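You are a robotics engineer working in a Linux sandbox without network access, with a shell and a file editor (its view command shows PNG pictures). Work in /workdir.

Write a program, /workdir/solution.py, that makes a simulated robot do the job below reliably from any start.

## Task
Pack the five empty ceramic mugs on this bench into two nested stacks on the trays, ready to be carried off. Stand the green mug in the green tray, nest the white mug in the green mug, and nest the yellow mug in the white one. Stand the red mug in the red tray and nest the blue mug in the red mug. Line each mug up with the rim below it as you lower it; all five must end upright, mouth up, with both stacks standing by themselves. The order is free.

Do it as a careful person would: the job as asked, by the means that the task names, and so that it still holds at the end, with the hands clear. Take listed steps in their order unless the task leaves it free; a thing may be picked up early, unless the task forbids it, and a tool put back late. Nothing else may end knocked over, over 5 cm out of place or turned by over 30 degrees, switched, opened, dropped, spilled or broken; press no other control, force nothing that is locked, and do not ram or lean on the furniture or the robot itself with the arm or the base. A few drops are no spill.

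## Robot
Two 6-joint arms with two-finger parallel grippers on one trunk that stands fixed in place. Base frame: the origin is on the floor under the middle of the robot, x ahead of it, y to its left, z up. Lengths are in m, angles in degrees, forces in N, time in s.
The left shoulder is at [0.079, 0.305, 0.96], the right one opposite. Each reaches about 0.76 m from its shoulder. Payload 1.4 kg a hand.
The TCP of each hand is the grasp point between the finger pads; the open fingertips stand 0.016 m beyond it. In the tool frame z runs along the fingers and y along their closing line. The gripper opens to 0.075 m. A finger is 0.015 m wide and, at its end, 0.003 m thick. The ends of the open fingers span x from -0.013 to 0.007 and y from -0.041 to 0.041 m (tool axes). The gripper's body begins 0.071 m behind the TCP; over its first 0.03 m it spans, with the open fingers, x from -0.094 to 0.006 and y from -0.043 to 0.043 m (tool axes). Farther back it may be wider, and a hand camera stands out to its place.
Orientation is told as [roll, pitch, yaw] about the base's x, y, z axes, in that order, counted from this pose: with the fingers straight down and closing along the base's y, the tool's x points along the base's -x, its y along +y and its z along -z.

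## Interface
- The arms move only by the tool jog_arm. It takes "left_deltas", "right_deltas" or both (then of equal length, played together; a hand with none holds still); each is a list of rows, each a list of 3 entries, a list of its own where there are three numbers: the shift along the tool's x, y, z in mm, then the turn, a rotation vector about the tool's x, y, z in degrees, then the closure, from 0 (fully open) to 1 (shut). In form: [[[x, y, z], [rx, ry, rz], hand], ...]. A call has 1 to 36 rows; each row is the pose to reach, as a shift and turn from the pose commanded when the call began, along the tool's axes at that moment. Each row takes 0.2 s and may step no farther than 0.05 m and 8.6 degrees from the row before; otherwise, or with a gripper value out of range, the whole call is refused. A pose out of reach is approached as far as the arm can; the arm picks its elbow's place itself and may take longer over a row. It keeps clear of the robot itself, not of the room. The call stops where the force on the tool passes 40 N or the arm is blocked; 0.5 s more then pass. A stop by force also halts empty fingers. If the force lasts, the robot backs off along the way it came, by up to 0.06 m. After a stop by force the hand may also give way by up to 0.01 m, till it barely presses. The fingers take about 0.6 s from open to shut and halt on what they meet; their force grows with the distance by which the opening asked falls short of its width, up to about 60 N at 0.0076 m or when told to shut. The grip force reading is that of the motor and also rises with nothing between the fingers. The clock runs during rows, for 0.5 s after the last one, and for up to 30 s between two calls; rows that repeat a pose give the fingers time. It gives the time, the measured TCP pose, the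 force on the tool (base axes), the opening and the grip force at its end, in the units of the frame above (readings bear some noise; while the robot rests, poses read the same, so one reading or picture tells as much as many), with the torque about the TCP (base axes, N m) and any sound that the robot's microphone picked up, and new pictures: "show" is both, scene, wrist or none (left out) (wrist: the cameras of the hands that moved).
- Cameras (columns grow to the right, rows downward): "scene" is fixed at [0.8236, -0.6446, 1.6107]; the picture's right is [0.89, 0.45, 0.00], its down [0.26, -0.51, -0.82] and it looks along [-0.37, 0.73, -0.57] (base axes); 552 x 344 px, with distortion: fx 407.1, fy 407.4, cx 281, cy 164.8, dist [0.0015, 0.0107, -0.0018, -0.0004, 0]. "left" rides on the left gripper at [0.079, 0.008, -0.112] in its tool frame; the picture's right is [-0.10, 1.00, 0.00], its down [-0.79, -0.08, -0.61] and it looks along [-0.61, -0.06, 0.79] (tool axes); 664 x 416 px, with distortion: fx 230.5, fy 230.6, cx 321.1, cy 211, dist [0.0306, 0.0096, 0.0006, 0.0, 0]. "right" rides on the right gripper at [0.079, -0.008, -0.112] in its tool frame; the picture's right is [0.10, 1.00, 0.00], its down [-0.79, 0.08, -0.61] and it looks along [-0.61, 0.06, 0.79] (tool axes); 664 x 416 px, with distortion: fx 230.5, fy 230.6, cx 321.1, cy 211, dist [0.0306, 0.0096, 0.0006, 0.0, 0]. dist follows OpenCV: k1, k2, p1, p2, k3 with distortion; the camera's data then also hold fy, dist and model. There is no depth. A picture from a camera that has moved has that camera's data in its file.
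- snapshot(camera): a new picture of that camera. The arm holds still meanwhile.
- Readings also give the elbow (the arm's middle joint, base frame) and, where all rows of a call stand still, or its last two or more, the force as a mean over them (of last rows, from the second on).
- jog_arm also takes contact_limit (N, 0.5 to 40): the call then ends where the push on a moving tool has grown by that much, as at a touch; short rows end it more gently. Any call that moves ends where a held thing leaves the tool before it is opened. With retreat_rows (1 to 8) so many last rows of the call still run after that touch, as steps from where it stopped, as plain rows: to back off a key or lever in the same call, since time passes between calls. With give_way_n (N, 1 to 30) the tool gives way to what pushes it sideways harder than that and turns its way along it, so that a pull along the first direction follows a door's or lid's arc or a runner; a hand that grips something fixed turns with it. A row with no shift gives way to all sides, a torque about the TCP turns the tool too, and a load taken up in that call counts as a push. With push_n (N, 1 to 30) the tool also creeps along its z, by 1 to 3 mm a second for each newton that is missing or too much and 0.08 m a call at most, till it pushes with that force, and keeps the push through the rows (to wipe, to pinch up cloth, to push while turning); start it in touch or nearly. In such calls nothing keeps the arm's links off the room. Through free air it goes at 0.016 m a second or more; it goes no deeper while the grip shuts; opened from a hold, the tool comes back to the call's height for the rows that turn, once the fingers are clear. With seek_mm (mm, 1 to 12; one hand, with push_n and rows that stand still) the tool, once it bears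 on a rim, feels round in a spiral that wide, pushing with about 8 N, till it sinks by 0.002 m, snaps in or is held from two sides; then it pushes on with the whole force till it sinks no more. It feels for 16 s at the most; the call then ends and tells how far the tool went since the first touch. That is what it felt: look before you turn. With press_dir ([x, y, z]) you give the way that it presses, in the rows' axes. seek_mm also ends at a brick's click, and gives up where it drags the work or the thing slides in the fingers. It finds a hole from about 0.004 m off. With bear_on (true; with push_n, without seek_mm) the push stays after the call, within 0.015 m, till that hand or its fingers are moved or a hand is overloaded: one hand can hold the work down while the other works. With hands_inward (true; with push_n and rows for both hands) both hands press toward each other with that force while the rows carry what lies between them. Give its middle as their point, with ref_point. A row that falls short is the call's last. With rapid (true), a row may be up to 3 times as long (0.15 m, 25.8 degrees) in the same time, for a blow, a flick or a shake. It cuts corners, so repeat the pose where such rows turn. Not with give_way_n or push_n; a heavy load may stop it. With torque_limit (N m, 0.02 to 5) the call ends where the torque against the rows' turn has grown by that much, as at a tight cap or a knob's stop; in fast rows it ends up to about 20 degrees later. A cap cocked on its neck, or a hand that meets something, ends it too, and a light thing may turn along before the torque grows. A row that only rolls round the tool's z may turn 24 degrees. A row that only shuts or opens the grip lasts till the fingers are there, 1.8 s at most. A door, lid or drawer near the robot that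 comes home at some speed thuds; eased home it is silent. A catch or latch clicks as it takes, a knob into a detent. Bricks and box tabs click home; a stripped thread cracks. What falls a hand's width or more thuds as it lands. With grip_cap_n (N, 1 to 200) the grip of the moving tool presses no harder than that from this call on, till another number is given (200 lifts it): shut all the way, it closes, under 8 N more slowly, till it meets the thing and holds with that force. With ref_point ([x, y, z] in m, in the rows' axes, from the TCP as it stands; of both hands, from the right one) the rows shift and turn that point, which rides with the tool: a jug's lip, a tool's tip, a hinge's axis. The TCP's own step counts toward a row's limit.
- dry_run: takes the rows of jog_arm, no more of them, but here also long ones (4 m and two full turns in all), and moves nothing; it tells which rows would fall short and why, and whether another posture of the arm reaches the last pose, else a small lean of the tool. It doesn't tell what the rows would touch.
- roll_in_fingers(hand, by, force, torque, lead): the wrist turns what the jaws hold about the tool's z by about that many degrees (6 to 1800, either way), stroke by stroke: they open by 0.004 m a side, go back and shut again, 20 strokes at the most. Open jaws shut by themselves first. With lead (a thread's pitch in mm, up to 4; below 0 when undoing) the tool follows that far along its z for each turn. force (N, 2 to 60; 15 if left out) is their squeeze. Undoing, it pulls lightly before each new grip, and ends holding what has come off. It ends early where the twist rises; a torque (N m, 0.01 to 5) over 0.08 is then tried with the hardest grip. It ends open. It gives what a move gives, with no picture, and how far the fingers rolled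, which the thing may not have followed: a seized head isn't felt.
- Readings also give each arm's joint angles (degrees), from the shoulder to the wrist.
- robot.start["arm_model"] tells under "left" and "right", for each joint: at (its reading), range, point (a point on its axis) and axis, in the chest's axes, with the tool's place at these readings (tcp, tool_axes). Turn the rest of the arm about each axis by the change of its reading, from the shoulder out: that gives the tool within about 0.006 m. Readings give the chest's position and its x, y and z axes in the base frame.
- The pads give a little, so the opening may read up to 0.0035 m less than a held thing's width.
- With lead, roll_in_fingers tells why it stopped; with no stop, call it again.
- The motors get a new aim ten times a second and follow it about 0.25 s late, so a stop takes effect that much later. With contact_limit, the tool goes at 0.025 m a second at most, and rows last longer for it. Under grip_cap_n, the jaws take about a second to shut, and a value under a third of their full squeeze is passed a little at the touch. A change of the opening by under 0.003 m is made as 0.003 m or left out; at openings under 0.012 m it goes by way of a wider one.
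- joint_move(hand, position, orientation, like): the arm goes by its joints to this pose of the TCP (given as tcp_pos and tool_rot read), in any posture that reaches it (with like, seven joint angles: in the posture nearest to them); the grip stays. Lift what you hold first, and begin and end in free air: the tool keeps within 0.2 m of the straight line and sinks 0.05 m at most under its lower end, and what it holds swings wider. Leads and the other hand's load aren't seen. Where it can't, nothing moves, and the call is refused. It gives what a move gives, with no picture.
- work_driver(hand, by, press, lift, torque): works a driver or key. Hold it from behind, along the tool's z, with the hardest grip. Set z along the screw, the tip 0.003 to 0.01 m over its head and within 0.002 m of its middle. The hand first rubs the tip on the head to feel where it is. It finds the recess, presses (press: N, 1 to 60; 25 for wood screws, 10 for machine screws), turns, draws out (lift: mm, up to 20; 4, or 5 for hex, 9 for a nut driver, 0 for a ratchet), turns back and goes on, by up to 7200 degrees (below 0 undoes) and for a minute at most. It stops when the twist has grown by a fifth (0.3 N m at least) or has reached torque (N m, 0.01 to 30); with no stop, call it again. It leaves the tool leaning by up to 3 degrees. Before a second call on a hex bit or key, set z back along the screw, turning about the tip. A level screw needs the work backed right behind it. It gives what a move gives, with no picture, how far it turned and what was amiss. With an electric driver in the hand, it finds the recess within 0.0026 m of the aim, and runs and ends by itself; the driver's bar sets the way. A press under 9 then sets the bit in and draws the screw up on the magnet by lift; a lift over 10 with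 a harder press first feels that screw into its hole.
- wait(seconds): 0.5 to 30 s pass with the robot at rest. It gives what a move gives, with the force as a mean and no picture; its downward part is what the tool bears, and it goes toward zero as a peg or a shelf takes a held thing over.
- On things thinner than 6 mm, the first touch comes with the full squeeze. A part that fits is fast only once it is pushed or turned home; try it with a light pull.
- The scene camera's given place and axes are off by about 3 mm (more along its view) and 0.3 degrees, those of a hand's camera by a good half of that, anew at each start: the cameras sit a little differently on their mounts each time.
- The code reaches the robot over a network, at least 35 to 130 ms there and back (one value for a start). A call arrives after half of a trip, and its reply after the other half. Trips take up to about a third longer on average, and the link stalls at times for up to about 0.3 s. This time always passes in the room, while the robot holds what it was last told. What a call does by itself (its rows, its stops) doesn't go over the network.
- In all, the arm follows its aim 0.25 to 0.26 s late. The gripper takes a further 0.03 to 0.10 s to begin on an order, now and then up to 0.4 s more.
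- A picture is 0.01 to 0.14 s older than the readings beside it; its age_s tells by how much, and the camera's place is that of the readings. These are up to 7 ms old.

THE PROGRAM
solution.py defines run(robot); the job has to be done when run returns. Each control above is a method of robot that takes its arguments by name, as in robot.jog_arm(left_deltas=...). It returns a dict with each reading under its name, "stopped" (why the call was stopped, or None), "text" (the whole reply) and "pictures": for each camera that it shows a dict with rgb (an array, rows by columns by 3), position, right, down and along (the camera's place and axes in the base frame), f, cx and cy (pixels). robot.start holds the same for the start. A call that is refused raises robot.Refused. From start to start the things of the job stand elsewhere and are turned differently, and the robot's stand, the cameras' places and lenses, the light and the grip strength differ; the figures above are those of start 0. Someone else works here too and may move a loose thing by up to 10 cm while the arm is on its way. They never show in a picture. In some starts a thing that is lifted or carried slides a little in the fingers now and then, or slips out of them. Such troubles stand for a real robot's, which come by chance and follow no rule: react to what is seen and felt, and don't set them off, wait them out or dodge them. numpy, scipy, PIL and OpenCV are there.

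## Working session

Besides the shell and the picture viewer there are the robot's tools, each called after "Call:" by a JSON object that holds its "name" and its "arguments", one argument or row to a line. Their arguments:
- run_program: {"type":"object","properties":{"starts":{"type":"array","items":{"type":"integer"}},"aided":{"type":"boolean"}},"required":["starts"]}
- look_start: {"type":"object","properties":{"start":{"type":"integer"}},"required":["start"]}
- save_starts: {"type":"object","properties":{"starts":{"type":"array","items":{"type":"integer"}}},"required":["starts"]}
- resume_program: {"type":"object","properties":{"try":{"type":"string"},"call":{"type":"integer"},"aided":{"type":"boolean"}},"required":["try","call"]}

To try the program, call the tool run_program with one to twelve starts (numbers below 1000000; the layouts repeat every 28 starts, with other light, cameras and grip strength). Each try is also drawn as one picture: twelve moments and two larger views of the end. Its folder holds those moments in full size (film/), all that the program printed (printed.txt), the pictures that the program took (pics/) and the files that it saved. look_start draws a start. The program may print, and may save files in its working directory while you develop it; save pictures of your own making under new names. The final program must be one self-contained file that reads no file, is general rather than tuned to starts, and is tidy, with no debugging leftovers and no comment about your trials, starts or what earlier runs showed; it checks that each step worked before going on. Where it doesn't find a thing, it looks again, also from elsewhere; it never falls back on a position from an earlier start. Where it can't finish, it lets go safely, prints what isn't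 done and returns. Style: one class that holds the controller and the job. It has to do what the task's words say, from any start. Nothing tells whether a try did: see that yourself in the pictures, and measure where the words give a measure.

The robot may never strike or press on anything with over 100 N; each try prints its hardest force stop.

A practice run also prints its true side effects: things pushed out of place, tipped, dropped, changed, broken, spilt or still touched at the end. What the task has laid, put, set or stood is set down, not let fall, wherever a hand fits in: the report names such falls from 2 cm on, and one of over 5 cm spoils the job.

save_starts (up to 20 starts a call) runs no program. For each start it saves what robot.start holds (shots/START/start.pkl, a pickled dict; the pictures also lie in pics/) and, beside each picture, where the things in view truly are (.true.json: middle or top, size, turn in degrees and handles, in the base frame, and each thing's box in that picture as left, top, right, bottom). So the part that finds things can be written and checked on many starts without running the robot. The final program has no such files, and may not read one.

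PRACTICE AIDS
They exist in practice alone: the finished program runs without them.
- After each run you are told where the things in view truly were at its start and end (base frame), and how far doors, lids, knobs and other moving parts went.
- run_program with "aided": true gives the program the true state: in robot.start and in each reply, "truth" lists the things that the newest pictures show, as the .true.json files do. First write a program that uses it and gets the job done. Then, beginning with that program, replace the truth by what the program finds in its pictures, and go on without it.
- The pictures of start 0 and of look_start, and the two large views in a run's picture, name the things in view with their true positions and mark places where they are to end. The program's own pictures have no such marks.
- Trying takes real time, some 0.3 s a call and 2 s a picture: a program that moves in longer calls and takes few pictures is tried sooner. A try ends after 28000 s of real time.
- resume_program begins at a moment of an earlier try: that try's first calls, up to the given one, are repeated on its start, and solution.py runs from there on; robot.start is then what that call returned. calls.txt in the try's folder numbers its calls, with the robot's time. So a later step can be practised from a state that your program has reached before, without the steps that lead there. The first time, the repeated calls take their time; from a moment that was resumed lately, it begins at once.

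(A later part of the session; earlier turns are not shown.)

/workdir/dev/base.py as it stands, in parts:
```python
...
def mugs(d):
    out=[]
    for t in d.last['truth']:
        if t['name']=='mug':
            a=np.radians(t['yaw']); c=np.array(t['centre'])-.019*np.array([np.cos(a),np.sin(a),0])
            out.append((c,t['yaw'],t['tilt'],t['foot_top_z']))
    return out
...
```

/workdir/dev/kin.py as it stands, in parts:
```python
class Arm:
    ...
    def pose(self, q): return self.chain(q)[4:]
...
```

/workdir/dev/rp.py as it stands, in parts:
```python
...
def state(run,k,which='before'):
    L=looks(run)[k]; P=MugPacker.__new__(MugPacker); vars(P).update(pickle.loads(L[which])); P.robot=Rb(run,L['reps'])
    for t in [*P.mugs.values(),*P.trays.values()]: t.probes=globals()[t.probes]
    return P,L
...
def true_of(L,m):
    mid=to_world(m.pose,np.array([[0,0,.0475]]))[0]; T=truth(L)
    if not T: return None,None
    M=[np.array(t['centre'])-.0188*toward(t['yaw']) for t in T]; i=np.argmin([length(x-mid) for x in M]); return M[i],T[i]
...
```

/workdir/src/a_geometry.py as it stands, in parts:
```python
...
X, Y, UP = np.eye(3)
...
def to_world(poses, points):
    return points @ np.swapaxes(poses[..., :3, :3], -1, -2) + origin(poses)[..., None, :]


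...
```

```bash
cd /workdir && for s in 10 13; do echo "== $s"; awk '/advance white/{f=1} f' runs/019_start$s/log.txt | grep -v "lower\|watch\|let_go" | cut -c1-150 | sed 's/held //' | head -120; done
```

```text
== 10
140 advance white
143  look#29 1s
147  look#30 1s
149  pick left handle pitch 55 at [54.2 39.1] yaw -150 to [65.6  9. ] yaw 161
153   look#31 1s white~18mm/2° w13.8 tilt1.0 z17 e68 pitch56
156  look#32 2s white~340mm/51° w13.8 tilt0.5 z126 e74 pitch57 white-seat [-3.2  1.6 31.7] t0.5
156  nest 
164   look#33 2s white~20mm/1° w13.8 tilt0.7 z107 e58 pitch56 white-seat [ 3.4  1.  12.5] t0.7
168   look#34 2s white~7mm/1° w13.8 tilt0.6 z102 e69 pitch57 white-seat [-0.8  0.   7.3] t0.6
173   look#35 2s white~7mm/2° w13.8 tilt1.1 z95 e47 pitch55 white-seat [ 0.1 -0.4  0. ] t1.1
178   look#36 2s white-seat [ 0.5 -0.  -1. ] t0.6
178 advance yellow
182  look#37 2s yellow~6mm/0° red~3mm/0°
186  look#38 1s
188  pick left handle pitch 65 at [43.6 -7. ] yaw 108 to [65.9  9.5] yaw 161
192   look#39 2s yellow~16mm/5° w13.5 tilt4.6 z16 e43 pitch68
195  look#40 2s yellow~328mm/52° w13.5 tilt2.0 z217 e103 pitch66 yellow-seat [-11.5  -3.5  32.2] t2.0
195  nest 
203   look#41 2s yellow~40mm/25° w13.5 tilt22.8 z188 e102 pitch91 yellow-seat [-29.8  15.5   4. ] t22.8
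209   look#42 2s yellow~42mm/21° w13.5 tilt1.5 z196 e113 pitch91 yellow-seat [ 7.4 -2.4 11.1] t1.5
216   look#43 2s yellow~6mm/3° w13.5 tilt1.5 z193 e124 pitch89 yellow-seat [2.7 1.  9. ] t1.5
223   look#44 2s yellow~3mm/1° w13.5 tilt0.6 z192 e122 pitch90 yellow-seat [-0.9  1.   7.7] t0.6
230   look#45 2s w13.5 tilt0.8 z191 e119 pitch90 yellow-seat [-0.6  0.9  6.5] t0.8
235   look#46 2s yellow~5mm/1° w13.5 tilt1.3 z186 e104 pitch88 yellow-seat [-2.1  3.1  1.4] t1.3
239   look#47 2s white~3mm/0° yellow~11mm/5° w13.5 tilt5.3 z196 e95 pitch90 yellow-seat [ 3.1  7.8 11.2] t5.3
244   look#48 2s yellow~13mm/6° w13.5 tilt1.2 z200 e89 pitch89 yellow-seat [-1.8 -4.7 16. ] t1.2
248   look#49 2s yellow~4mm/4° w13.5 tilt2.9 z197 e113 pitch88 yellow-seat [-1.6 -3.5 12.3] t2.9
255   look#50 2s w13.5 tilt1.7 z195 e117 pitch90 yellow-seat [-0.3 -1.7 10.2] t1.7
262   look#51 2s w13.5 tilt0.7 z194 e122 pitch91 yellow-seat [0.6 0.9 9.5] t0.7
267   look#52 2s white~3mm/0° yellow~8mm/1° w13.5 tilt0.4 z186 e96 pitch89 yellow-seat [-1.6  3.2  1.2] t0.4
271   look#53 2s yellow~14mm/3° w13.5 tilt2.5 z199 e109 pitch89 yellow-seat [-0.3  1.1 15. ] t2.5
277   look#54 2s yellow~3mm/4° w13.5 tilt2.1 z201 e108 pitch87 yellow-seat [-1.4 -1.6 16.8] t2.1
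284   look#55 2s yellow~11mm/4° w13.5 tilt1.4 z192 e122 pitch89 yellow-seat [-0.4  4.1  7.4] t1.4
291   look#56 2s yellow~4mm/5° w13.5 tilt1.7 z193 e122 pitch90 yellow-seat [-1.6  0.3  8.8] t1.7
296   look#57 2s yellow~8mm/1° w13.5 tilt1.0 z186 e99 pitch90 yellow-seat [-3.7  4.2  1.8] t1.0
300   look#58 2s yellow~13mm/2° w13.5 tilt1.6 z198 e125 pitch90 yellow-seat [-2.4 -0.4 13.8] t1.6
306   look#59 2s yellow~5mm/4° w13.5 tilt0.5 z199 e118 pitch90 yellow-seat [ 2.9 -0.7 14.8] t0.5
313   look#60 2s yellow~7mm/2° w13.5 tilt1.0 z193 e124 pitch90 yellow-seat [4.2 2.7 9.2] t1.0
318   look#61 2s yellow~5mm/2° w13.5 tilt1.9 z194 e116 pitch90 yellow-seat [ 1.5 -0.8 10.2] t1.9
323   look#62 2s white~3mm/0° yellow~9mm/2° w13.5 tilt1.9 z186 e93 pitch89 yellow-seat [-1.   2.9  1.2] t1.9
328   look#63 2s yellow~9mm/2° yellow-seat [-0.6  9.7 -0.3] t3.1
328 advance yellow
332  look#64 1s yellow-seat [-0.5 12.4 -0. ] t3.3
338  look#65 2s yellow-seat [-2.5  7.7  0.3] t3.6
338  pick left handle pitch 65 at [65.5  9.9] yaw 161 to [65.7  8.9] yaw 160
342   look#66 2s white~3mm/0° yellow~19mm/1° w13.5 tilt2.3 z203 e101 pitch66 yellow-seat [-4.8  5.6 19.2] t2.3
345  look#67 1s yellow~13mm/3° w13.5 tilt1.2 z216 e104 pitch66 yellow-seat [-5.   6.1 31.8] t1.2
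345  nest 
353   look#68 2s yellow~21mm/2° w13.5 tilt1.5 z200 e132 pitch66 yellow-seat [ 4.3 -3.1 15.8] t1.5
360   look#69 2s yellow~9mm/1° w13.5 tilt1.0 z193 e123 pitch65 yellow-seat [0.5 1.6 8.4] t1.0
367   look#70 2s w13.5 tilt0.8 z192 e125 pitch65 yellow-seat [0.6 1.  7.6] t0.8
372   look#71 2s yellow~6mm/1° w13.5 tilt0.6 z186 e108 pitch65 yellow-seat [-1.5  3.9  1.9] t0.6
376   look#72 2s yellow~19mm/0° w13.5 tilt0.6 z204 e114 pitch65 yellow-seat [-3.   2.  20.1] t0.6
382   look#73 2s yellow~7mm/2° w13.5 tilt1.7 z198 e107 pitch66 yellow-seat [-0.1  1.9 13.9] t1.7
387   look#74 2s yellow~7mm/2° w13.5 tilt0.5 z192 e117 pitch65 yellow-seat [ 1.2 -0.3  7.5] t0.5
391   look#75 2s yellow~3mm/1° w13.5 tilt0.2 z194 e103 pitch65 yellow-seat [-0.8 -0.2  9.9] t0.2
396   look#76 2s yellow~8mm/2° w13.5 tilt1.1 z186 e95 pitch64 yellow-seat [-0.3  2.6  1.9] t1.1
401   look#77 2s white~5mm/0° yellow~16mm/17° yellow-seat [-11.6   6.8   0.5] t18.4
401 advance yellow
405  look#78 1s yellow~4mm/6° yellow-seat [-9.1  9.4 -0.9] t15.1
409  look#79 1s yellow-seat [-8.2  8.8 -0.6] t11.4
411  pick left handle pitch 65 at [64.7 10.4] yaw 162 to [65.8  9.4] yaw 161
415   look#80 1s yellow~19mm/7° w13.5 tilt6.0 z198 e90 pitch72 yellow-seat [-20.3   7.8  13.9] t6.0
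418  look#81 1s yellow~22mm/5° w13.5 tilt1.6 z213 e82 pitch73 yellow-seat [-4.7  4.4 28.5] t1.6
418  nest 
426   look#82 2s yellow~16mm/3° w13.5 tilt1.1 z199 e109 pitch73 yellow-seat [ 0.2 -0.8 14.9] t1.1
432   look#83 2s white~4mm/0° yellow~7mm/2° w13.5 tilt0.3 z192 e106 pitch73 yellow-seat [-1.4  3.5  7.9] t0.3
439   look#84 2s w13.5 tilt0.9 z190 e104 pitch74 yellow-seat [-1.8  3.4  5.7] t0.9
444   look#85 2s yellow~5mm/1° w13.5 tilt0.5 z193 e118 pitch74 yellow-seat [0.3 0.8 9.5] t0.5
449   look#86 2s white~3mm/0° yellow~6mm/0° w13.5 tilt0.7 z187 e100 pitch74 yellow-seat [-2.6  2.8  3.3] t0.7
453   look#87 2s white~6mm/0° yellow~17mm/2° w13.5 tilt0.4 z205 e79 pitch74 yellow-seat [ 0.8  0.4 20.8] t0.4
460   look#88 3s yellow~3mm/2° w13.5 tilt1.3 z202 e97 pitch73 yellow-seat [-0.1  0.1 18. ] t1.3
467   look#89 2s white~3mm/0° yellow~8mm/2° w13.5 tilt0.7 z194 e119 pitch74 yellow-seat [-0.5  1.5  9.8] t0.7
474   look#90 2s yellow~4mm/1° w13.5 tilt0.6 z190 e118 pitch74 yellow-seat [-1.1  3.6  6.7] t0.6
481   look#91 2s yellow~4mm/0° w13.5 tilt0.4 z190 e110 pitch73 yellow-seat [0.3 1.5 6.5] t0.4
487   look#92 2s w13.5 tilt2.0 z190 e100 pitch75 yellow-seat [-0.7  0.   6.3] t2.0
492   look#93 2s yellow~4mm/3° w13.5 tilt1.1 z188 e122 pitch73 yellow-seat [ 0.3 -1.5  4.6] t1.1
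496   look#94 2s yellow~18mm/1° w13.5 tilt1.8 z206 e114 pitch72 yellow-seat [-0.5  0.5 22.3] t1.8
503   look#95 2s yellow~5mm/5° w13.5 tilt2.8 z203 e120 pitch75 yellow-seat [-2.8  2.8 18.9] t2.8
510   look#96 3s yellow~10mm/2° w13.5 tilt0.9 z194 e110 pitch75 yellow-seat [ 0.2  0.2 10. ] t0.9
515   look#97 2s yellow~3mm/1° w13.5 tilt1.0 z191 e112 pitch76 yellow-seat [-1.6  0.9  7.5] t1.0
520   look#98 3s yellow~6mm/1° w13.5 tilt0.5 z185 e89 pitch75 yellow-seat [-2.8  1.2  1.7] t0.5
525   look#99 2s yellow~4mm/3° yellow-seat [-3.4  3.1  1.7] t2.0
525 advance yellow
529  look#100 1s yellow-seat [-3.9  3.   2.9] t2.2
533  look#101 2s yellow~3mm/1° yellow-seat [-6.5  4.3  2.7] t2.8
536  pick left handle pitch 65 at [65.2  9.3] yaw 161 to [65.9  9.1] yaw 161
540   look#102 1s yellow~33mm/3° w13.8 tilt2.4 z219 e89 pitch63 yellow-seat [-11.2   1.9  35.7] t2.4
543  look#103 2s yellow~7mm/2° w13.8 tilt1.5 z218 e89 pitch63 yellow-seat [-4.4  3.  34. ] t1.5
543  nest 
551   look#104 3s yellow~18mm/2° w13.8 tilt1.1 z202 e113 pitch63 yellow-seat [ 2.9  0.4 18.2] t1.1
555   look#105 2s yellow~11mm/1° w13.8 tilt0.1 z191 e109 pitch63 yellow-seat [ 0.7 -0.5  7.2] t0.1
560   look#106 2s yellow~7mm/1° w13.8 tilt0.4 z185 e95 pitch63 yellow-seat [-3.4  2.3  0.9] t0.4
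564   look#107 2s yellow~18mm/1° w13.8 tilt0.9 z203 e112 pitch63 yellow-seat [-4.4  2.5 19.3] t0.9
569   look#108 2s yellow~8mm/1° w13.8 tilt0.2 z199 e109 pitch63 yellow-seat [ 2.1  1.2 14.9] t0.2
575   look#109 3s yellow~8mm/0° w13.8 tilt0.5 z192 e106 pitch64 yellow-seat [ 1.8 -1.9  8.3] t0.5
582   look#110 2s yellow~3mm/0° w13.8 tilt0.3 z190 e118 pitch64 yellow-seat [0.5 0.1 6.7] t0.3
587   look#111 2s yellow~4mm/1° w13.8 tilt1.5 z187 e106 pitch64 yellow-seat [-2.5  0.4  3.1] t1.5
591   look#112 2s yellow~20mm/1° w13.8 tilt1.6 z206 e118 pitch64 yellow-seat [-5.2  1.3 22.9] t1.6
598   look#113 2s yellow~12mm/4° w13.8 tilt4.4 z195 e106 pitch69 yellow-seat [-6.   1.2 11.4] t4.4
605   look#114 3s yellow~6mm/2° w13.8 tilt2.5 z193 e131 pitch72 yellow-seat [-0.8  1.8  9.1] t2.5
611   look#115 2s w13.5 tilt2.5 z192 e107 pitch74 yellow-seat [-1.6  0.4  8.8] t2.5
618   look#116 2s w13.5 tilt1.3 z190 e113 pitch75 yellow-seat [-3.1  1.1  6.7] t1.3
625   look#117 2s w13.8 tilt0.6 z191 e107 pitch76 yellow-seat [-2.1  0.1  7.4] t0.6
630   look#118 2s yellow~6mm/1° w13.8 tilt0.6 z185 e89 pitch75 yellow-seat [-1.5  0.9  1.6] t0.6
635   look#119 2s yellow~4mm/4° yellow-seat [-3.1  3.   3.6] t4.8
640 review#120 2s green~3mm/0°
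end 640 None 2346s
== 13
162 advance white
165  look#35 1s
169  look#36 1s
170  pick left handle pitch 55 at [59.8 35.8] yaw 153 to [65.8  9.7] yaw 161
174   look#37 2s white~14mm/2° red~4mm/0° w13.9 tilt2.3 z10 e31 pitch54
177  look#38 2s white~270mm/13° w13.9 tilt3.3 z134 e32 pitch56 white-seat [ 0.2 18.7 39.6] t3.3
180  look#39 1s white~27mm/5° w13.9 tilt2.4 z113 e30 pitch57 white-seat [ 2.4  2.1 18.4] t2.4
180  nest 
188   look#40 3s green~10mm/0° white~11mm/2° red~4mm/0° w13.9 tilt2.0 z105 e67 pitch58 white-seat [-0.4  0.7 10.8] t2.0
193   look#41 2s white~12mm/3° w13.9 tilt2.0 z97 e62 pitch56 white-seat [ 8.6 -2.6  2. ] t2.0
197   look#42 3s white~32mm/2° w13.9 tilt4.0 z129 e72 pitch54 white-seat [ 6.8 -2.5 34. ] t4.0
202   look#43 3s white~26mm/6° w13.9 tilt2.2 z104 e88 pitch55 white-seat [0.4 2.5 9.9] t2.2
206   look#44 2s white~4mm/2° w13.9 tilt0.4 z101 e95 pitch56 white-seat [-0.2  0.4  6.8] t0.4
211   look#45 3s white~8mm/1° w13.9 tilt0.4 z94 e65 pitch55 white-seat [ 0.2 -0.3 -0.8] t0.4
216   look#46 2s white-seat [ 0.4 -0.  -1.3] t0.6
216 advance yellow
220  look#47 1s
224  look#48 1s
224  pick left rim pitch 45 at [45.2  4.9] yaw 3 to [42.3  9.8] yaw 91
228   look#49 2s yellow~23mm/1° w6.4 tilt0.9 z22 e60 pitch44
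231  look#50 2s yellow~51mm/89° w6.4 tilt2.1 z22 e74 pitch45
231  set_down 
239   look#51 2s yellow~10mm/11° red~4mm/0°
239 advance yellow
242  look#52 1s
246  look#53 1s
246  pick left handle pitch 60 at [43.2 10.1] yaw 99 to [65.7 11. ] yaw 162
250   look#54 1s yellow~15mm/3° w13.9 tilt2.6 z14 e70 pitch61
253  look#55 1s yellow~305mm/59° w13.9 tilt0.6 z220 e60 pitch61 yellow-seat [-4.7 13.8 35.8] t0.6
253  nest 
261   look#56 2s yellow~33mm/2° w13.9 tilt0.4 z196 e117 pitch61 yellow-seat [ 9.8 -5.2 12. ] t0.4
268   look#57 2s yellow~15mm/2° w13.9 tilt0.5 z192 e117 pitch60 yellow-seat [-1.4  1.8  7.3] t0.5
275   look#58 2s w13.9 tilt0.4 z193 e116 pitch61 yellow-seat [ 0.2 -0.   8.5] t0.4
280   look#59 2s yellow~6mm/2° w13.9 tilt1.2 z187 e108 pitch60 yellow-seat [ 0.9 -0.9  2.8] t1.2
284   look#60 2s yellow~29mm/0° w13.9 tilt1.2 z216 e127 pitch60 yellow-seat [-0.5 -1.  31.4] t1.2
291   look#61 2s yellow~19mm/1° w13.9 tilt0.6 z198 e113 pitch59 yellow-seat [ 1.7  1.6 13.3] t0.6
298   look#62 2s yellow~8mm/1° w13.9 tilt0.8 z191 e118 pitch60 yellow-seat [-1.9  1.1  6.6] t0.8
305   look#63 2s w13.9 tilt0.4 z193 e115 pitch61 yellow-seat [-0.9  1.8  8.7] t0.4
309   look#64 2s yellow~3mm/1° w13.9 tilt0.5 z193 e115 pitch60 yellow-seat [ 0.9 -0.5  8.3] t0.5
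314   look#65 2s yellow~6mm/1° w13.9 tilt0.9 z187 e114 pitch60 yellow-seat [-0.6 -0.9  2.6] t0.9
318   look#66 2s yellow~26mm/1° w13.9 tilt1.6 z213 e123 pitch60 yellow-seat [ 0.7 -1.6 28.4] t1.6
325   look#67 2s yellow~20mm/3° w13.9 tilt1.8 z195 e117 pitch61 yellow-seat [-5.1  3.5 10.8] t1.8
332   look#68 2s yellow~7mm/2° w13.9 tilt0.2 z191 e117 pitch61 yellow-seat [-1.9 -0.7  6.4] t0.2
336   look#69 2s w13.9 tilt0.1 z192 e108 pitch61 yellow-seat [-1.4  0.8  8.3] t0.1
341   look#70 2s yellow~6mm/1° w13.9 tilt1.3 z187 e113 pitch60 yellow-seat [-0.3 -1.2  2.6] t1.3
345   look#71 2s yellow~27mm/1° w13.9 tilt1.2 z214 e119 pitch61 yellow-seat [-1.7 -1.1 29.8] t1.2
352   look#72 2s yellow~17mm/2° w13.9 tilt0.9 z198 e117 pitch60 yellow-seat [ 1.2  2.  13.6] t0.9
357   look#73 2s yellow~5mm/1° w13.9 tilt0.6 z193 e114 pitch60 yellow-seat [ 1.9 -0.8  8.9] t0.6
362   look#74 2s yellow~3mm/1° w13.9 tilt0.2 z190 e116 pitch61 yellow-seat [ 3.4 -1.9  6.1] t0.2
366   look#75 2s yellow~22mm/1° w13.9 tilt0.7 z212 e125 pitch61 yellow-seat [ 1.  -1.9 27.9] t0.7
      ! nest it does not sink into the mug below
     ! advance it does not sink into the mug below
366 recover 
369  look#76 1s yellow~21mm/0° w13.9 tilt0.9 z233 e80 pitch61 yellow-seat [ 2.4 -2.2 48.8] t0.9
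369  put_aside 
370   set_down 
378    look#77 1s yellow~6mm/2° red~5mm/0°
383  review#78 2s red~3mm/0°
383 advance yellow
386  look#79 1s red~4mm/0°
390  look#80 1s
390  pick left handle pitch 60 at [54.6 25.6] yaw 177 to [65.4 11. ] yaw 162
394   look#81 1s yellow~20mm/3° w13.9 tilt2.9 z20 e75 pitch60
397  look#82 1s yellow~276mm/15° w13.9 tilt2.2 z221 e86 pitch60 yellow-seat [ 6.  -0.1 36.9] t2.2
397  nest 
405   look#83 2s yellow~26mm/2° w13.9 tilt0.4 z195 e115 pitch60 yellow-seat [-0.2  0.5 11.2] t0.4
410   look#84 2s yellow~9mm/1° w13.9 tilt0.9 z187 e116 pitch59 yellow-seat [-2.7 -0.4  2.5] t0.9
414   look#85 2s yellow~28mm/0° w13.9 tilt1.1 z215 e111 pitch59 yellow-seat [-0.3 -0.7 30.6] t1.1
421   look#86 2s yellow~15mm/1° w13.9 tilt0.0 z200 e108 pitch60 yellow-seat [-0.6  3.7 16.4] t0.0
426   look#87 2s yellow~12mm/1° w13.9 tilt0.6 z189 e104 pitch60 yellow-seat [0.2 0.4 5.2] t0.6
431   look#88 2s yellow~4mm/1° w13.9 tilt0.6 z186 e116 pitch59 yellow-seat [-1.4 -0.9  2.3] t0.6
435   look#89 2s yellow~24mm/1° w13.9 tilt0.4 z210 e113 pitch60 yellow-seat [-0.2 -1.2 26.4] t0.4
442   look#90 2s yellow~9mm/1° w13.9 tilt0.3 z204 e113 pitch61 yellow-seat [-2.4  4.4 20.3] t0.3
447   look#91 2s yellow~13mm/1° w13.9 tilt0.4 z192 e96 pitch60 yellow-seat [-1.9 -0.1  8.3] t0.4
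452   look#92 2s yellow~6mm/1° w13.9 tilt1.5 z186 e108 pitch60 yellow-seat [-1.7 -0.8  2. ] t1.5
456   look#93 2s yellow~30mm/0° w13.9 tilt1.3 z216 e117 pitch60 yellow-seat [-1.9 -0.6 31.9] t1.3
461   look#94 2s yellow~17mm/1° w13.9 tilt1.0 z199 e101 pitch59 yellow-seat [ 1.8  0.1 15.4] t1.0
468   look#95 2s yellow~7mm/2° w13.9 tilt0.6 z193 e110 pitch60 yellow-seat [ 2.9 -1.9  9.1] t0.6
475   look#96 2s w13.9 tilt0.4 z191 e103 pitch60 yellow-seat [ 2.8 -0.2  7.5] t0.4
480   look#97 2s w13.9 tilt0.8 z191 e111 pitch61 yellow-seat [ 3.9 -0.9  7.3] t0.8
484   look#98 2s yellow~22mm/0° w13.9 tilt0.7 z213 e110 pitch60 yellow-seat [ 0.7 -0.8 29.5] t0.7
      ! nest it does not sink into the mug below
     ! advance it does not sink into the mug below
484 recover 
487  look#99 1s yellow~21mm/1° w13.9 tilt1.0 z235 e87 pitch61
487  put_aside 
488   set_down 
496    look#100 1s yellow~8mm/1°
501  review#101 2s red~3mm/0°
501 advance yellow
504  look#102 1s
508  look#103 1s
508  pick left handle pitch 60 at [54.8 25.3] yaw 174 to [65.2 11. ] yaw 162
512   look#104 1s yellow~15mm/3° w13.9 tilt3.0 z14 e73 pitch61
515  look#105 1s yellow~273mm/13° w13.9 tilt1.5 z223 e81 pitch61 yellow-seat [-0.6  6.7 39. ] t1.5
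515  nest 
523   look#106 2s yellow~28mm/1° w13.9 tilt0.5 z196 e120 pitch60 yellow-seat [ 0.3  0.3 11.6] t0.5
528   look#107 2s yellow~12mm/0° w13.9 tilt0.3 z185 e97 pitch60 yellow-seat [-3.3  0.3  0.6] t0.3
533   look#108 2s yellow-seat [-3.3  0.2  2. ] t0.5
538 review#109 2s
end 538 None 1607s
```

```bash
cd /workdir && cat dev/nesterr.py; cat > dev/stack.py <<'E'
import sys; sys.path.insert(0,'dev')
from rp import *
run=sys.argv[1]; cols=sys.argv[2].split(',')
for k in map(int,sys.argv[3:]):
    P,L=state(run,k,'after'); s=f'{k:3}'
    base=None
    for c in cols:
        m=P.mugs[c]; M,T=true_of(L,m); mid=to_world(m.pose,np.array([[0,0,.0475]]))[0]
        if base is None: base=M*[1,1,0]+.88*UP
        s+=f' |{c[0]} true {1000*(M-base)} t{T.get("tilt",0)} {T.get("foot_top_z")} est {1000*(mid-base)} lean {np.degrees(m.pose[:2,2])}'
    print(s)
E
python3 dev/stack.py 019_start10 green,white,yellow 35 36 40 41 42 45 46 47 52 63 77 119 120; python3 dev/stack.py 019_start13 green,white,yellow 44 45 46 55 58 59 60 65 107 108 109
```

```text
import sys; A=sys.argv[1:]; exec(open('dev/rp.py').read().split("if __name__")[0])
for run in A:
  for k,L in enumerate(looks(run)):
    P,_=state(run,k,'after')
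    for m in P.mugs.values():
        if m.level and not m.placed and m.pose is not None and length(origin(m.pose)-P.seat(m))<.04:
            a,ta=true_of(L,m); b,tb=true_of(L,m.below); mid=lambda g:to_world(g.pose,np.array([[0,0,.0475]]))[0]
            est=mid(m)-mid(m.below); R=turn(UP,yaw_of(m.pose)+180); f=lambda x:(x-[0,0,.091])@R*1000
            print(run,k,m.colour,'true',f(a-b),'t',ta['tilt'],'est',f(est),f't {tilt_of(m.pose):.1f} err',(est-a+b)@R*1000)
 35 |g true [ 0.  0. 51.] t0 [0.884, 0.979] est [ 2.   0.4 51. ] lean [0. 0.] |w true [  0.2   0.6 143. ] t1 [0.975, 1.071] est [  1.2   0.4 142. ] lean [-1.1  0.3] |y true [-219.1 -163.9   47. ] t0 [0.88, 0.975] est [-216.2 -168.2   47.5] lean [-0.  0.]
 36 |g true [ 0.  0. 51.] t0 [0.884, 0.979] est [ 2.3  0.4 51. ] lean [0. 0.] |w true [  0.2   0.6 143. ] t1 [0.975, 1.071] est [  2.4   0.2 141. ] lean [-0.5 -0.2] |y true [-219.1 -163.9   47. ] t0 [0.88, 0.975] est [-216.2 -168.2   47.5] lean [-0.  0.]
 40 |g true [ 0.  0. 51.] t0 [0.884, 0.979] est [ 2.7  0.2 51. ] lean [0. 0.] |w true [  0.2   0.6 143. ] t1 [0.975, 1.071] est [  1.5  -4.2 141. ] lean [-0.4 -0.5] |y true [-13.7  -2.1 266. ] t3 [1.096, 1.196] est [-11.7  -7.1 264.2] lean [-1.7  1.2]
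 41 |g true [ 0.  0. 51.] t0 [0.884, 0.979] est [ 2.7  0.2 51. ] lean [0. 0.] |w true [ -2.   2. 140.] t9 [0.963, 1.078] est [  0.8  -2.3 141. ] lean [-0.4 -0.3] |y true [-13.6  12.2 241. ] t22 [1.056, 1.187] est [-11.9   7.1 232.2] lean [21.  -7.1]
 42 |g true [ 0.  0. 51.] t0 [0.884, 0.979] est [ 1.8  0.2 51. ] lean [0. 0.] |w true [ -1.8   1.6 140. ] t10 [0.961, 1.079] est [ -0.5  -2.8 141. ] lean [-0.5 -0.2] |y true [  7.2   0.6 244. ] t0 [1.076, 1.172] est [  7.6  -5.9 243.1] lean [ 1.3 -0.6]
 45 |g true [ 0.  0. 52.] t0 [0.884, 0.979] est [ 2.4  0.9 51. ] lean [0. 0.] |w true [  0.2  -0.4 143. ] t6 [0.969, 1.077] est [  1.7  -4.5 141. ] lean [-0.9  0.1] |y true [ -1.8   1.6 240. ] t0 [1.072, 1.168] est [  1.1  -3.4 238.5] lean [0.8 0.1]
 46 |g true [ 0.  0. 52.] t0 [0.884, 0.98] est [ 1.6  0.8 51. ] lean [0. 0.] |w true [  1.2  -1.4 144. ] t4 [0.971, 1.076] est [  3.1  -5.1 141. ] lean [-0.8  0.3] |y true [ -2.8   2.6 236. ] t1 [1.068, 1.164] est [  1.1  -1.  233.4] lean [0.9 1. ]
 47 |g true [ 0.  0. 51.] t0 [0.884, 0.979] est [ 1.7  0.7 51. ] lean [0. 0.] |w true [ -1.7   0.9 140. ] t10 [0.962, 1.079] est [ -0.3  -5.3 141. ] lean [-1.   0.4] |y true [ -1.8   1.6 250. ] t1 [1.082, 1.178] est [  6.    4.4 242.9] lean [4.9 2. ]
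 52 |g true [ 0.  0. 52.] t0 [0.884, 0.979] est [ 2.7  1.2 51. ] lean [0. 0.] |w true [  1.2  -1.4 143. ] t5 [0.97, 1.076] est [  2.7  -5.6 140.9] lean [-1.3  1. ] |y true [ -2.9   3.3 236. ] t2 [1.066, 1.165] est [ -0.2  -1.4 233.2] lean [-0.3  0.2]
 63 |g true [ 0.  0. 51.] t0 [0.884, 0.979] est [ 3.4  1.2 51. ] lean [ 0. -0.] |w true [ -0.6   1.2 141. ] t9 [0.963, 1.078] est [ -0.8  -5.2 140.9] lean [-2.9  2.3] |y true [ -7.9  13.3 232. ] t3 [1.061, 1.164] est [ -5.3   8.1 231.4] lean [-2.1  2.3]
 77 |g true [ 0.  0. 51.] t0 [0.884, 0.979] est [ 3.6  1.7 51. ] lean [ 0. -0.] |w true [ -3.3   5.2 139. ] t18 [0.952, 1.085] est [ -0.6  -0.5 140.7] lean [-2.9  4.7] |y true [-20.1  26.7 226. ] t14 [1.044, 1.169] est [-22.9  22.2 229.6] lean [-10.3  14.9]
119 |g true [ 0.  0. 51.] t0 [0.884, 0.979] est [ 4.1  2.3 51. ] lean [ 0. -0.] |w true [ -1.9   1.3 140. ] t10 [0.96, 1.079] est [ -0.6  -4.2 140.5] lean [-6.1  5.3] |y true [-10.7  14.5 232. ] t6 [1.058, 1.165] est [-10.2   6.3 234.5] lean [-2.3  4.2]
120 |g true [ 0.  0. 51.] t0 [0.884, 0.979] est [ 2.6 -0.4 51. ] lean [ 0. -0.] |w true [ -1.9   1.3 140. ] t10 [0.96, 1.079] est [  0.   -2.4 140.5] lean [-6.1  5.3] |y true [-10.7  14.5 232. ] t6 [1.058, 1.165] est [-10.9   8.5 234.5] lean [-2.3  4.2]
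 44 |g true [ 0.  0. 51.] t0 [0.884, 0.979] est [ 0.4 -2.  51. ] lean [ 0. -0.] |w true [ -0.5   0.2 151. ] t1 [0.983, 1.08] est [  0.5  -1.9 148.8] lean [ 0.3 -0.3] |y true [-206.1  -62.6   47. ] t0 [0.88, 0.975] est [-204.8  -63.5   47.5] lean [0. 0.]
 45 |g true [ 0.  0. 52.] t0 [0.884, 0.979] est [ 0.  -1.2 51. ] lean [ 0. -0.] |w true [ -0.5   0.2 143. ] t1 [0.975, 1.071] est [ -0.1  -1.5 141.2] lean [-0.4 -0. ] |y true [-206.1  -62.6   47. ] t0 [0.88, 0.975] est [-204.7  -63.6   47.5] lean [0. 0.]
 46 |g true [ 0.  0. 51.] t0 [0.884, 0.979] est [-0.4 -1.7 51. ] lean [0. 0.] |w true [ -0.5   0.2 143. ] t1 [0.975, 1.071] est [  0.2  -2.1 140.7] lean [ 0.1 -0.6] |y true [-206.1  -62.6   47. ] t0 [0.88, 0.975] est [-204.7  -63.6   47.5] lean [0. 0.]
 55 |g true [ 0.  0. 51.] t0 [0.884, 0.979] est [-0.9 -1.5 51. ] lean [0. 0.] |w true [ -0.5   0.2 143. ] t1 [0.975, 1.071] est [ -0.2  -1.  140.7] lean [ 0.  -0.8] |y true [  3.2  10.6 272. ] t1 [1.102, 1.201] est [ -5.3  12.5 267.5] lean [-0.5  0.3]
 58 |g true [ 0.  0. 51.] t0 [0.884, 0.979] est [-1.1 -1.3 51. ] lean [-0.  0.] |w true [ -0.5   0.2 143. ] t1 [0.975, 1.071] est [ -1.6   0.2 140.7] lean [-0.3 -0.7] |y true [  0.8  -0.8 243. ] t1 [1.075, 1.171] est [ -1.4  -0.6 240.2] lean [ 0.3 -0.3]
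 59 |g true [ 0.  0. 51.] t0 [0.884, 0.979] est [-1.2 -1.1 51. ] lean [-0.  0.] |w true [ -0.5   0.2 143. ] t1 [0.975, 1.072] est [ -1.3   0.6 140.7] lean [-0.3 -0.7] |y true [  0.8  -0.8 234. ] t1 [1.066, 1.162] est [ -1.6  -0.6 234.5] lean [-1.2  0.3]
 60 |g true [ 0.  0. 51.] t0 [0.884, 0.979] est [-1.2 -1.2 51. ] lean [-0.  0.] |w true [ -0.5   0.2 143. ] t1 [0.974, 1.071] est [ -1.1  -0.9 140.7] lean [-0.4 -0.9] |y true [ -2.2  -0.8 266. ] t0 [1.098, 1.194] est [ -2.8  -2.2 263.1] lean [-1.1  0.4]
 65 |g true [ 0.  0. 51.] t0 [0.884, 0.979] est [-1.3 -0.8 51. ] lean [-0.  0.] |w true [ -0.5   0.2 143. ] t1 [0.974, 1.071] est [ -1.6   1.1 140.7] lean [-0.7 -0.7] |y true [ -1.2  -0.8 234. ] t1 [1.066, 1.163] est [ -3.4  -0.  234.3] lean [-0.8  0.4]
107 |g true [ 0.  0. 51.] t0 [0.884, 0.979] est [-1.2 -0.2 51. ] lean [-0.  0.] |w true [ -1.6  -0.1 142. ] t4 [0.969, 1.074] est [ -3.    0.7 140.6] lean [-4.3 -0.6] |y true [ -7.2  -0.8 234. ] t1 [1.066, 1.162] est [ -9.7   0.3 232. ] lean [-0.2 -0.2]
108 |g true [ 0.  0. 51.] t0 [0.884, 0.979] est [-1.2 -0.2 51. ] lean [-0.  0.] |w true [ -1.6  -0.1 141. ] t4 [0.969, 1.074] est [ -3.    1.1 140.6] lean [-4.4 -0.6] |y true [ -7.3  -1.2 234. ] t1 [1.066, 1.162] est [ -9.8   0.4 233.4] lean [-0.2 -0.4]
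109 |g true [ 0.  0. 51.] t0 [0.884, 0.979] est [-0.9  0.2 51. ] lean [-0.  0.] |w true [ -1.6  -0.1 141. ] t4 [0.969, 1.074] est [ -2.5   0.  140.6] lean [-4.4 -0.6] |y true [ -7.3  -1.2 234. ] t1 [1.066, 1.162] est [ -8.3  -0.6 233.4] lean [-0.2 -0.4]
```

View /workdir/runs/019_start10/film.png

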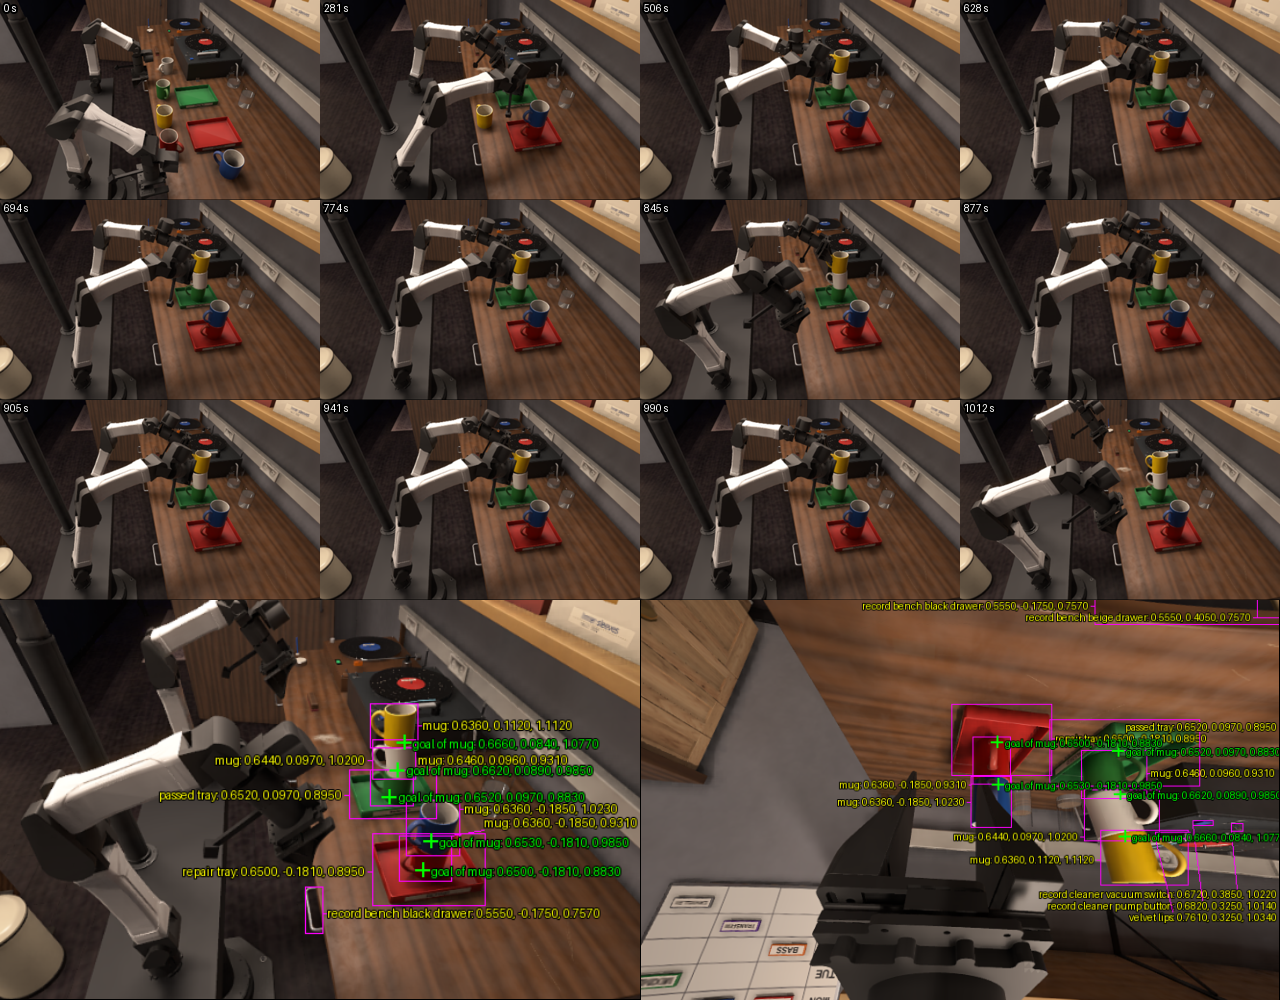

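```bash
cd /workdir && awk '/advance yellow/{f=1} f' runs/019_start14/log.txt | grep -v "lower\|watch\|let_go" | cut -c1-150 | sed 's/held //' | head -60; echo; grep -v "lower\|watch\|let_go" runs/019_start12/log.txt | cut -c1-150 | sed 's/held //' | head -90; echo; grep -B6 -A12 STOP runs/019_start15/log.txt | cut -c1-150
```

```text
198 advance yellow
202  look#42 1s
207  look#43 1s
207  pick left rim pitch 55 at [48.3 -7.7] yaw -18 to [45.3 21.4] yaw 123
211   look#44 1s yellow~19mm/1° w8.3 tilt1.3 z18 e58 pitch54
215  look#45 2s yellow~275mm/138° w8.3 tilt1.4 z24 e56 pitch53
215  set_down 
223   look#46 2s yellow~2mm/18°
223 advance yellow
226  look#47 1s yellow~3mm/3°
230  look#48 2s
235  look#49 1s
239  look#50 2s
239  pick left handle pitch 75 at [45.7 21.3] yaw 141 to [69.9  4.4] yaw 158
243   look#51 2s yellow~19mm/2° w13.8 tilt1.5 z19 e55 pitch74
246  look#52 1s yellow~306mm/25° w13.7 tilt18.5 z193 e90 pitch95 yellow-seat [-39.   23.1   7.7] t18.5
249  look#53 1s yellow~53mm/14° w13.7 tilt4.8 z211 e74 pitch99 yellow-seat [ 8.2  1.9 26. ] t4.8
249  nest 
257   look#54 2s yellow~10mm/5° w13.7 tilt0.5 z203 e120 pitch99 yellow-seat [ 3.   1.1 18. ] t0.5
263   look#55 2s yellow~13mm/1° w13.7 tilt1.4 z191 e128 pitch98 yellow-seat [ 1.1 -1.2  6.3] t1.4
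270   look#56 2s yellow~9mm/3° w13.7 tilt0.9 z185 e84 pitch96 yellow-seat [ 1.7 -8.7  0.4] t0.9
277   look#57 2s yellow~11mm/3° w13.8 tilt0.7 z193 e84 pitch96 yellow-seat [-0.4 -1.5  8.5] t0.7
282   look#58 2s w13.8 tilt0.5 z194 e82 pitch97 yellow-seat [-0.3  0.6  9.2] t0.5
287   look#59 2s yellow~16mm/4° w13.8 tilt1.5 z181 e55 pitch97 yellow-seat [-6.3 -5.9 -3.7] t1.5
291   look#60 2s green~6mm/0° white~4mm/0° yellow~22mm/2° w13.8 tilt1.0 z203 e69 pitch99 yellow-seat [-7.9 -5.2 18.3] t1.0
298   look#61 2s yellow~13mm/5° w13.8 tilt2.6 z199 e66 pitch97 yellow-seat [ 2.4  3.3 14.1] t2.6
303   look#62 2s yellow~16mm/5° w13.8 tilt1.8 z190 e57 pitch98 yellow-seat [-3.8 -7.7  4.8] t1.8
309   look#63 2s yellow~11mm/3° w13.8 tilt1.4 z193 e56 pitch99 yellow-seat [1.5 1.7 7.8] t1.4
314   look#64 2s w13.8 tilt1.6 z194 e49 pitch98 yellow-seat [-1.   0.6  8.5] t1.6
319   look#65 2s yellow~9mm/5° w13.8 tilt3.4 z185 e52 pitch101 yellow-seat [-3.3 -0.7  0.2] t3.4
324   look#66 2s yellow-seat [-5.1 -1.1 -0.7] t3.3
324 advance yellow
328  look#67 1s yellow~3mm/17° yellow-seat [-2.5 -1.9  0.9] t13.9
331  look#68 2s yellow-seat [-1.7 -3.6  0.5] t15.1
335  look#69 2s white~4mm/0° yellow-seat [-2.2 -7.6 -0.2] t15.3
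337  pick left handle pitch 75 at [69.6  4.2] yaw 156 to [69.8  4.3] yaw 158
      ! pick the fingers did not close on it
     ! advance the fingers did not close on it
340 recover 
345  review#70 2s white~4mm/0° yellow~8mm/0° yellow-seat [ 3.4 -0.7 -0.2] t15.3
345 advance yellow
348  look#71 1s white~4mm/0° yellow-seat [ 8.8 -2.5 -0.5] t13.9
354  look#72 1s yellow~4mm/16° yellow-seat [10.3 -3.6 -1.9] t28.5
359  look#73 1s yellow-seat [10.9 -3.1 -2.5] t29.0
365  look#74 2s white~3mm/0° yellow~5mm/2° yellow-seat [15.  -1.6 -4.4] t31.2
365  pick left handle pitch 75 at [71.3  4.3] yaw 156 to [69.9  4.8] yaw 158
      ! pick the fingers did not close on it
     ! advance the fingers did not close on it
368 recover 
373  review#75 2s yellow~12mm/0° yellow-seat [ 3.   3.8 -4.4] t31.2
373 advance yellow
376  look#76 1s yellow~5mm/5° yellow-seat [ 5.2  9.  -6.1] t34.6
380  look#77 1s yellow-seat [ 7.5  5.6 -7.2] t37.2
382  pick left handle pitch 75 at [70.7  5. ] yaw 156 to [69.9  4.4] yaw 158
      ! pick the fingers did not close on it
     ! advance the fingers did not close on it
Traceback (most recent call last):
  File "solution.py", line 1459, in run
    try: STATE.P.run()
         ~~~~~~~~~~~^^

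  7 survey#0 14s
  7 advance red
 10  look#1 1s red~71mm/3°
 13  look#2 1s
 17  look#3 1s
 17  pick right rim pitch 35 at [ 59.4 -18.3] yaw 63 to [ 54.4 -19.3] yaw 132
 21   look#4 2s red~36mm/2° w6.2 tilt2.0 z35 e106 pitch34
 24  look#5 1s red~48mm/70° w6.2 tilt1.7 z34 e99 pitch34
 24  set_down 
 32   look#6 1s
 32 advance red
 35  look#7 1s
 39  look#8 1s
 39  pick right handle pitch 65 at [ 54.5 -19.6] yaw 135 to [76.8 -2.6] yaw -153
 43   look#9 2s red~21mm/1° w13.8 tilt1.0 z20 e105 pitch65
 46  look#10 1s red~281mm/71° w13.8 tilt1.7 z41 e84 pitch65
 46  set_down 
 53   look#11 1s
 53 advance blue
 56  look#12 1s
 59  look#13 1s
 59  pick right rim pitch 35 at [ 53.4 -31.3] yaw -81 to [ 53.4 -31.3] yaw 178
 63   look#14 1s blue~25mm/2° w6.0 tilt1.7 z24 e57 pitch37
 66  look#15 1s blue~23mm/101° w4.4 tilt1.7 z1 e79 pitch31
 69  look#16 2s blue~30mm/3° w4.4 tilt3.8 z31 e96 pitch31
 69  set_down 
 78   look#17 1s blue~3mm/5°
 78 advance blue
 81  look#18 2s
 84  look#19 1s
 84  pick right handle pitch 75 at [ 53.6 -30.7] yaw -174 to [76.8 -2.9] yaw -159
   STOP 86 stopped in row 6 (right hand): the thing left the tool; the commanded pose is now the measured one
      ! pick stopped in row 6 (right hand): the thing left the tool; the commanded pose is now the measured one
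     ! advance stopped in row 6 (right hand): the thing left the tool; the commanded pose is now the measured one
 86 recover 
 93  review#20 2s
 93 advance green
 96  look#21 1s
100  look#22 1s
100  pick left rim pitch 35 at [53.5 21.4] yaw 90 to [54.4 36.7] yaw 173
104   look#23 2s green~19mm/1° w5.6 tilt1.2 z19 e81 pitch33
107  look#24 2s green~145mm/83° white~47mm/111° w5.6 tilt2.2 z12 e87 pitch32
107  set_down 
115   look#25 1s green~2mm/7°
115 advance green
118  look#26 1s
123  look#27 1s
123  pick left handle pitch 55 at [54.5 37.2] yaw -180 to [69.6 23.5] yaw 174
127   look#28 1s green~15mm/2° w13.6 tilt2.3 z15 e67 pitch56
130  look#29 1s green~202mm/7° w13.6 tilt1.3 z44 e70 pitch56
130  set_down 
140   look#30 1s
140 advance white
143  look#31 1s
149  look#32 1s white~3mm/0°
     ! advance something holds the hand back
150 recover 
155  review#33 2s white~4mm/0°
155 advance blue
158  look#34 1s
162  look#35 1s
162  pick right handle pitch 75 at [ 52.5 -30.9] yaw -171 to [76.8 -2.9] yaw -159
166   look#36 2s blue~15mm/5° w13.6 tilt4.5 z13 e97 pitch79
169  look#37 2s blue~386mm/12° w13.6 tilt2.5 z124 e41 pitch80 blue-seat [-2.7 -6.4 29.8] t2.5
169  nest 
177   look#38 2s blue~14mm/8° w13.2 tilt10.3 z110 e85 pitch92 blue-seat [-4.1 -7.9 15.7] t10.3
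184   look#39 2s blue~16mm/8° w13.4 tilt1.8 z96 e102 pitch92 blue-seat [-1.8  0.   1.1] t1.8
191   look#40 3s red~5mm/0° blue~10mm/4° w13.6 tilt1.6 z96 e109 pitch88 blue-seat [-0.1 -5.2  1.5] t1.6
197   look#41 3s yellow~7mm/0° blue~8mm/5° w13.6 tilt2.0 z103 e127 pitch91 blue-seat [ 0.8 -0.5  8.8] t2.0
204   look#42 2s w13.6 tilt1.5 z104 e140 pitch93 blue-seat [-1.8  1.3  9.9] t1.5
211   look#43 3s blue~8mm/1° w13.6 tilt0.7 z97 e144 pitch92 blue-seat [ 0.1 -1.2  2.2] t0.7
216   look#44 2s blue~5mm/2° w13.4 tilt0.7 z92 e102 pitch89 blue-seat [-0.6  0.  -2.1] t0.7
221   look#45 2s blue-seat [-0.6  0.7 -0.6] t0.8
221 advance white
225  look#46 1s
230  look#47 1s white~0mm/150°
235  look#48 1s white~0mm/150°
238  look#49 1s
243  look#50 1s
243  pick left rim pitch 55 at [59.9 50.6] yaw 18 to [54.4 36.7] yaw -112
      ! pick the fingers did not close on it
     ! advance the fingers did not close on it
Traceback (most recent call last):
  File "solution.py", line 1459, in run
    try: STATE.P.run()
         ~~~~~~~~~~~^^
  File "solution.py", line 1381, in run
    self.advance(mug)
    ~~~~~~~~~~~~^^^^^
  File "solution.py", line 1420, in g

  7 survey#0 16s
  7 advance red
 10  look#1 1s
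 16  look#2 1s
 16  pick right rim pitch 25 at [42.7 -4.4] yaw -51 to [42.7 -4.7] yaw -130
 20   look#3 1s red~26mm/2° held w5.6 tilt1.7 z25 e55 pitch27
   STOP 21 stopped in row 6 (right hand): the held thing left the tool; the commanded pose is now the measured one
     ! advance stopped in row 6 (right hand): the held thing left the tool; the commanded pose is now the measured one
 21 recover 
 28  review#4 2s
 28 advance green
 31  look#5 1s
 36  look#6 1s
 36  pick left rim pitch 25 at [47.1 27.4] yaw 99 to [47.  27.6] yaw 177
 40   look#7 1s green~22mm/1° held w5.6 tilt1.4 z22 e56 pitch25
 43  look#8 1s green~12mm/78° held w5.2 tilt1.4 z12 e61 pitch25
 43  set_down 
 47   lower 
 49   let_go 
```

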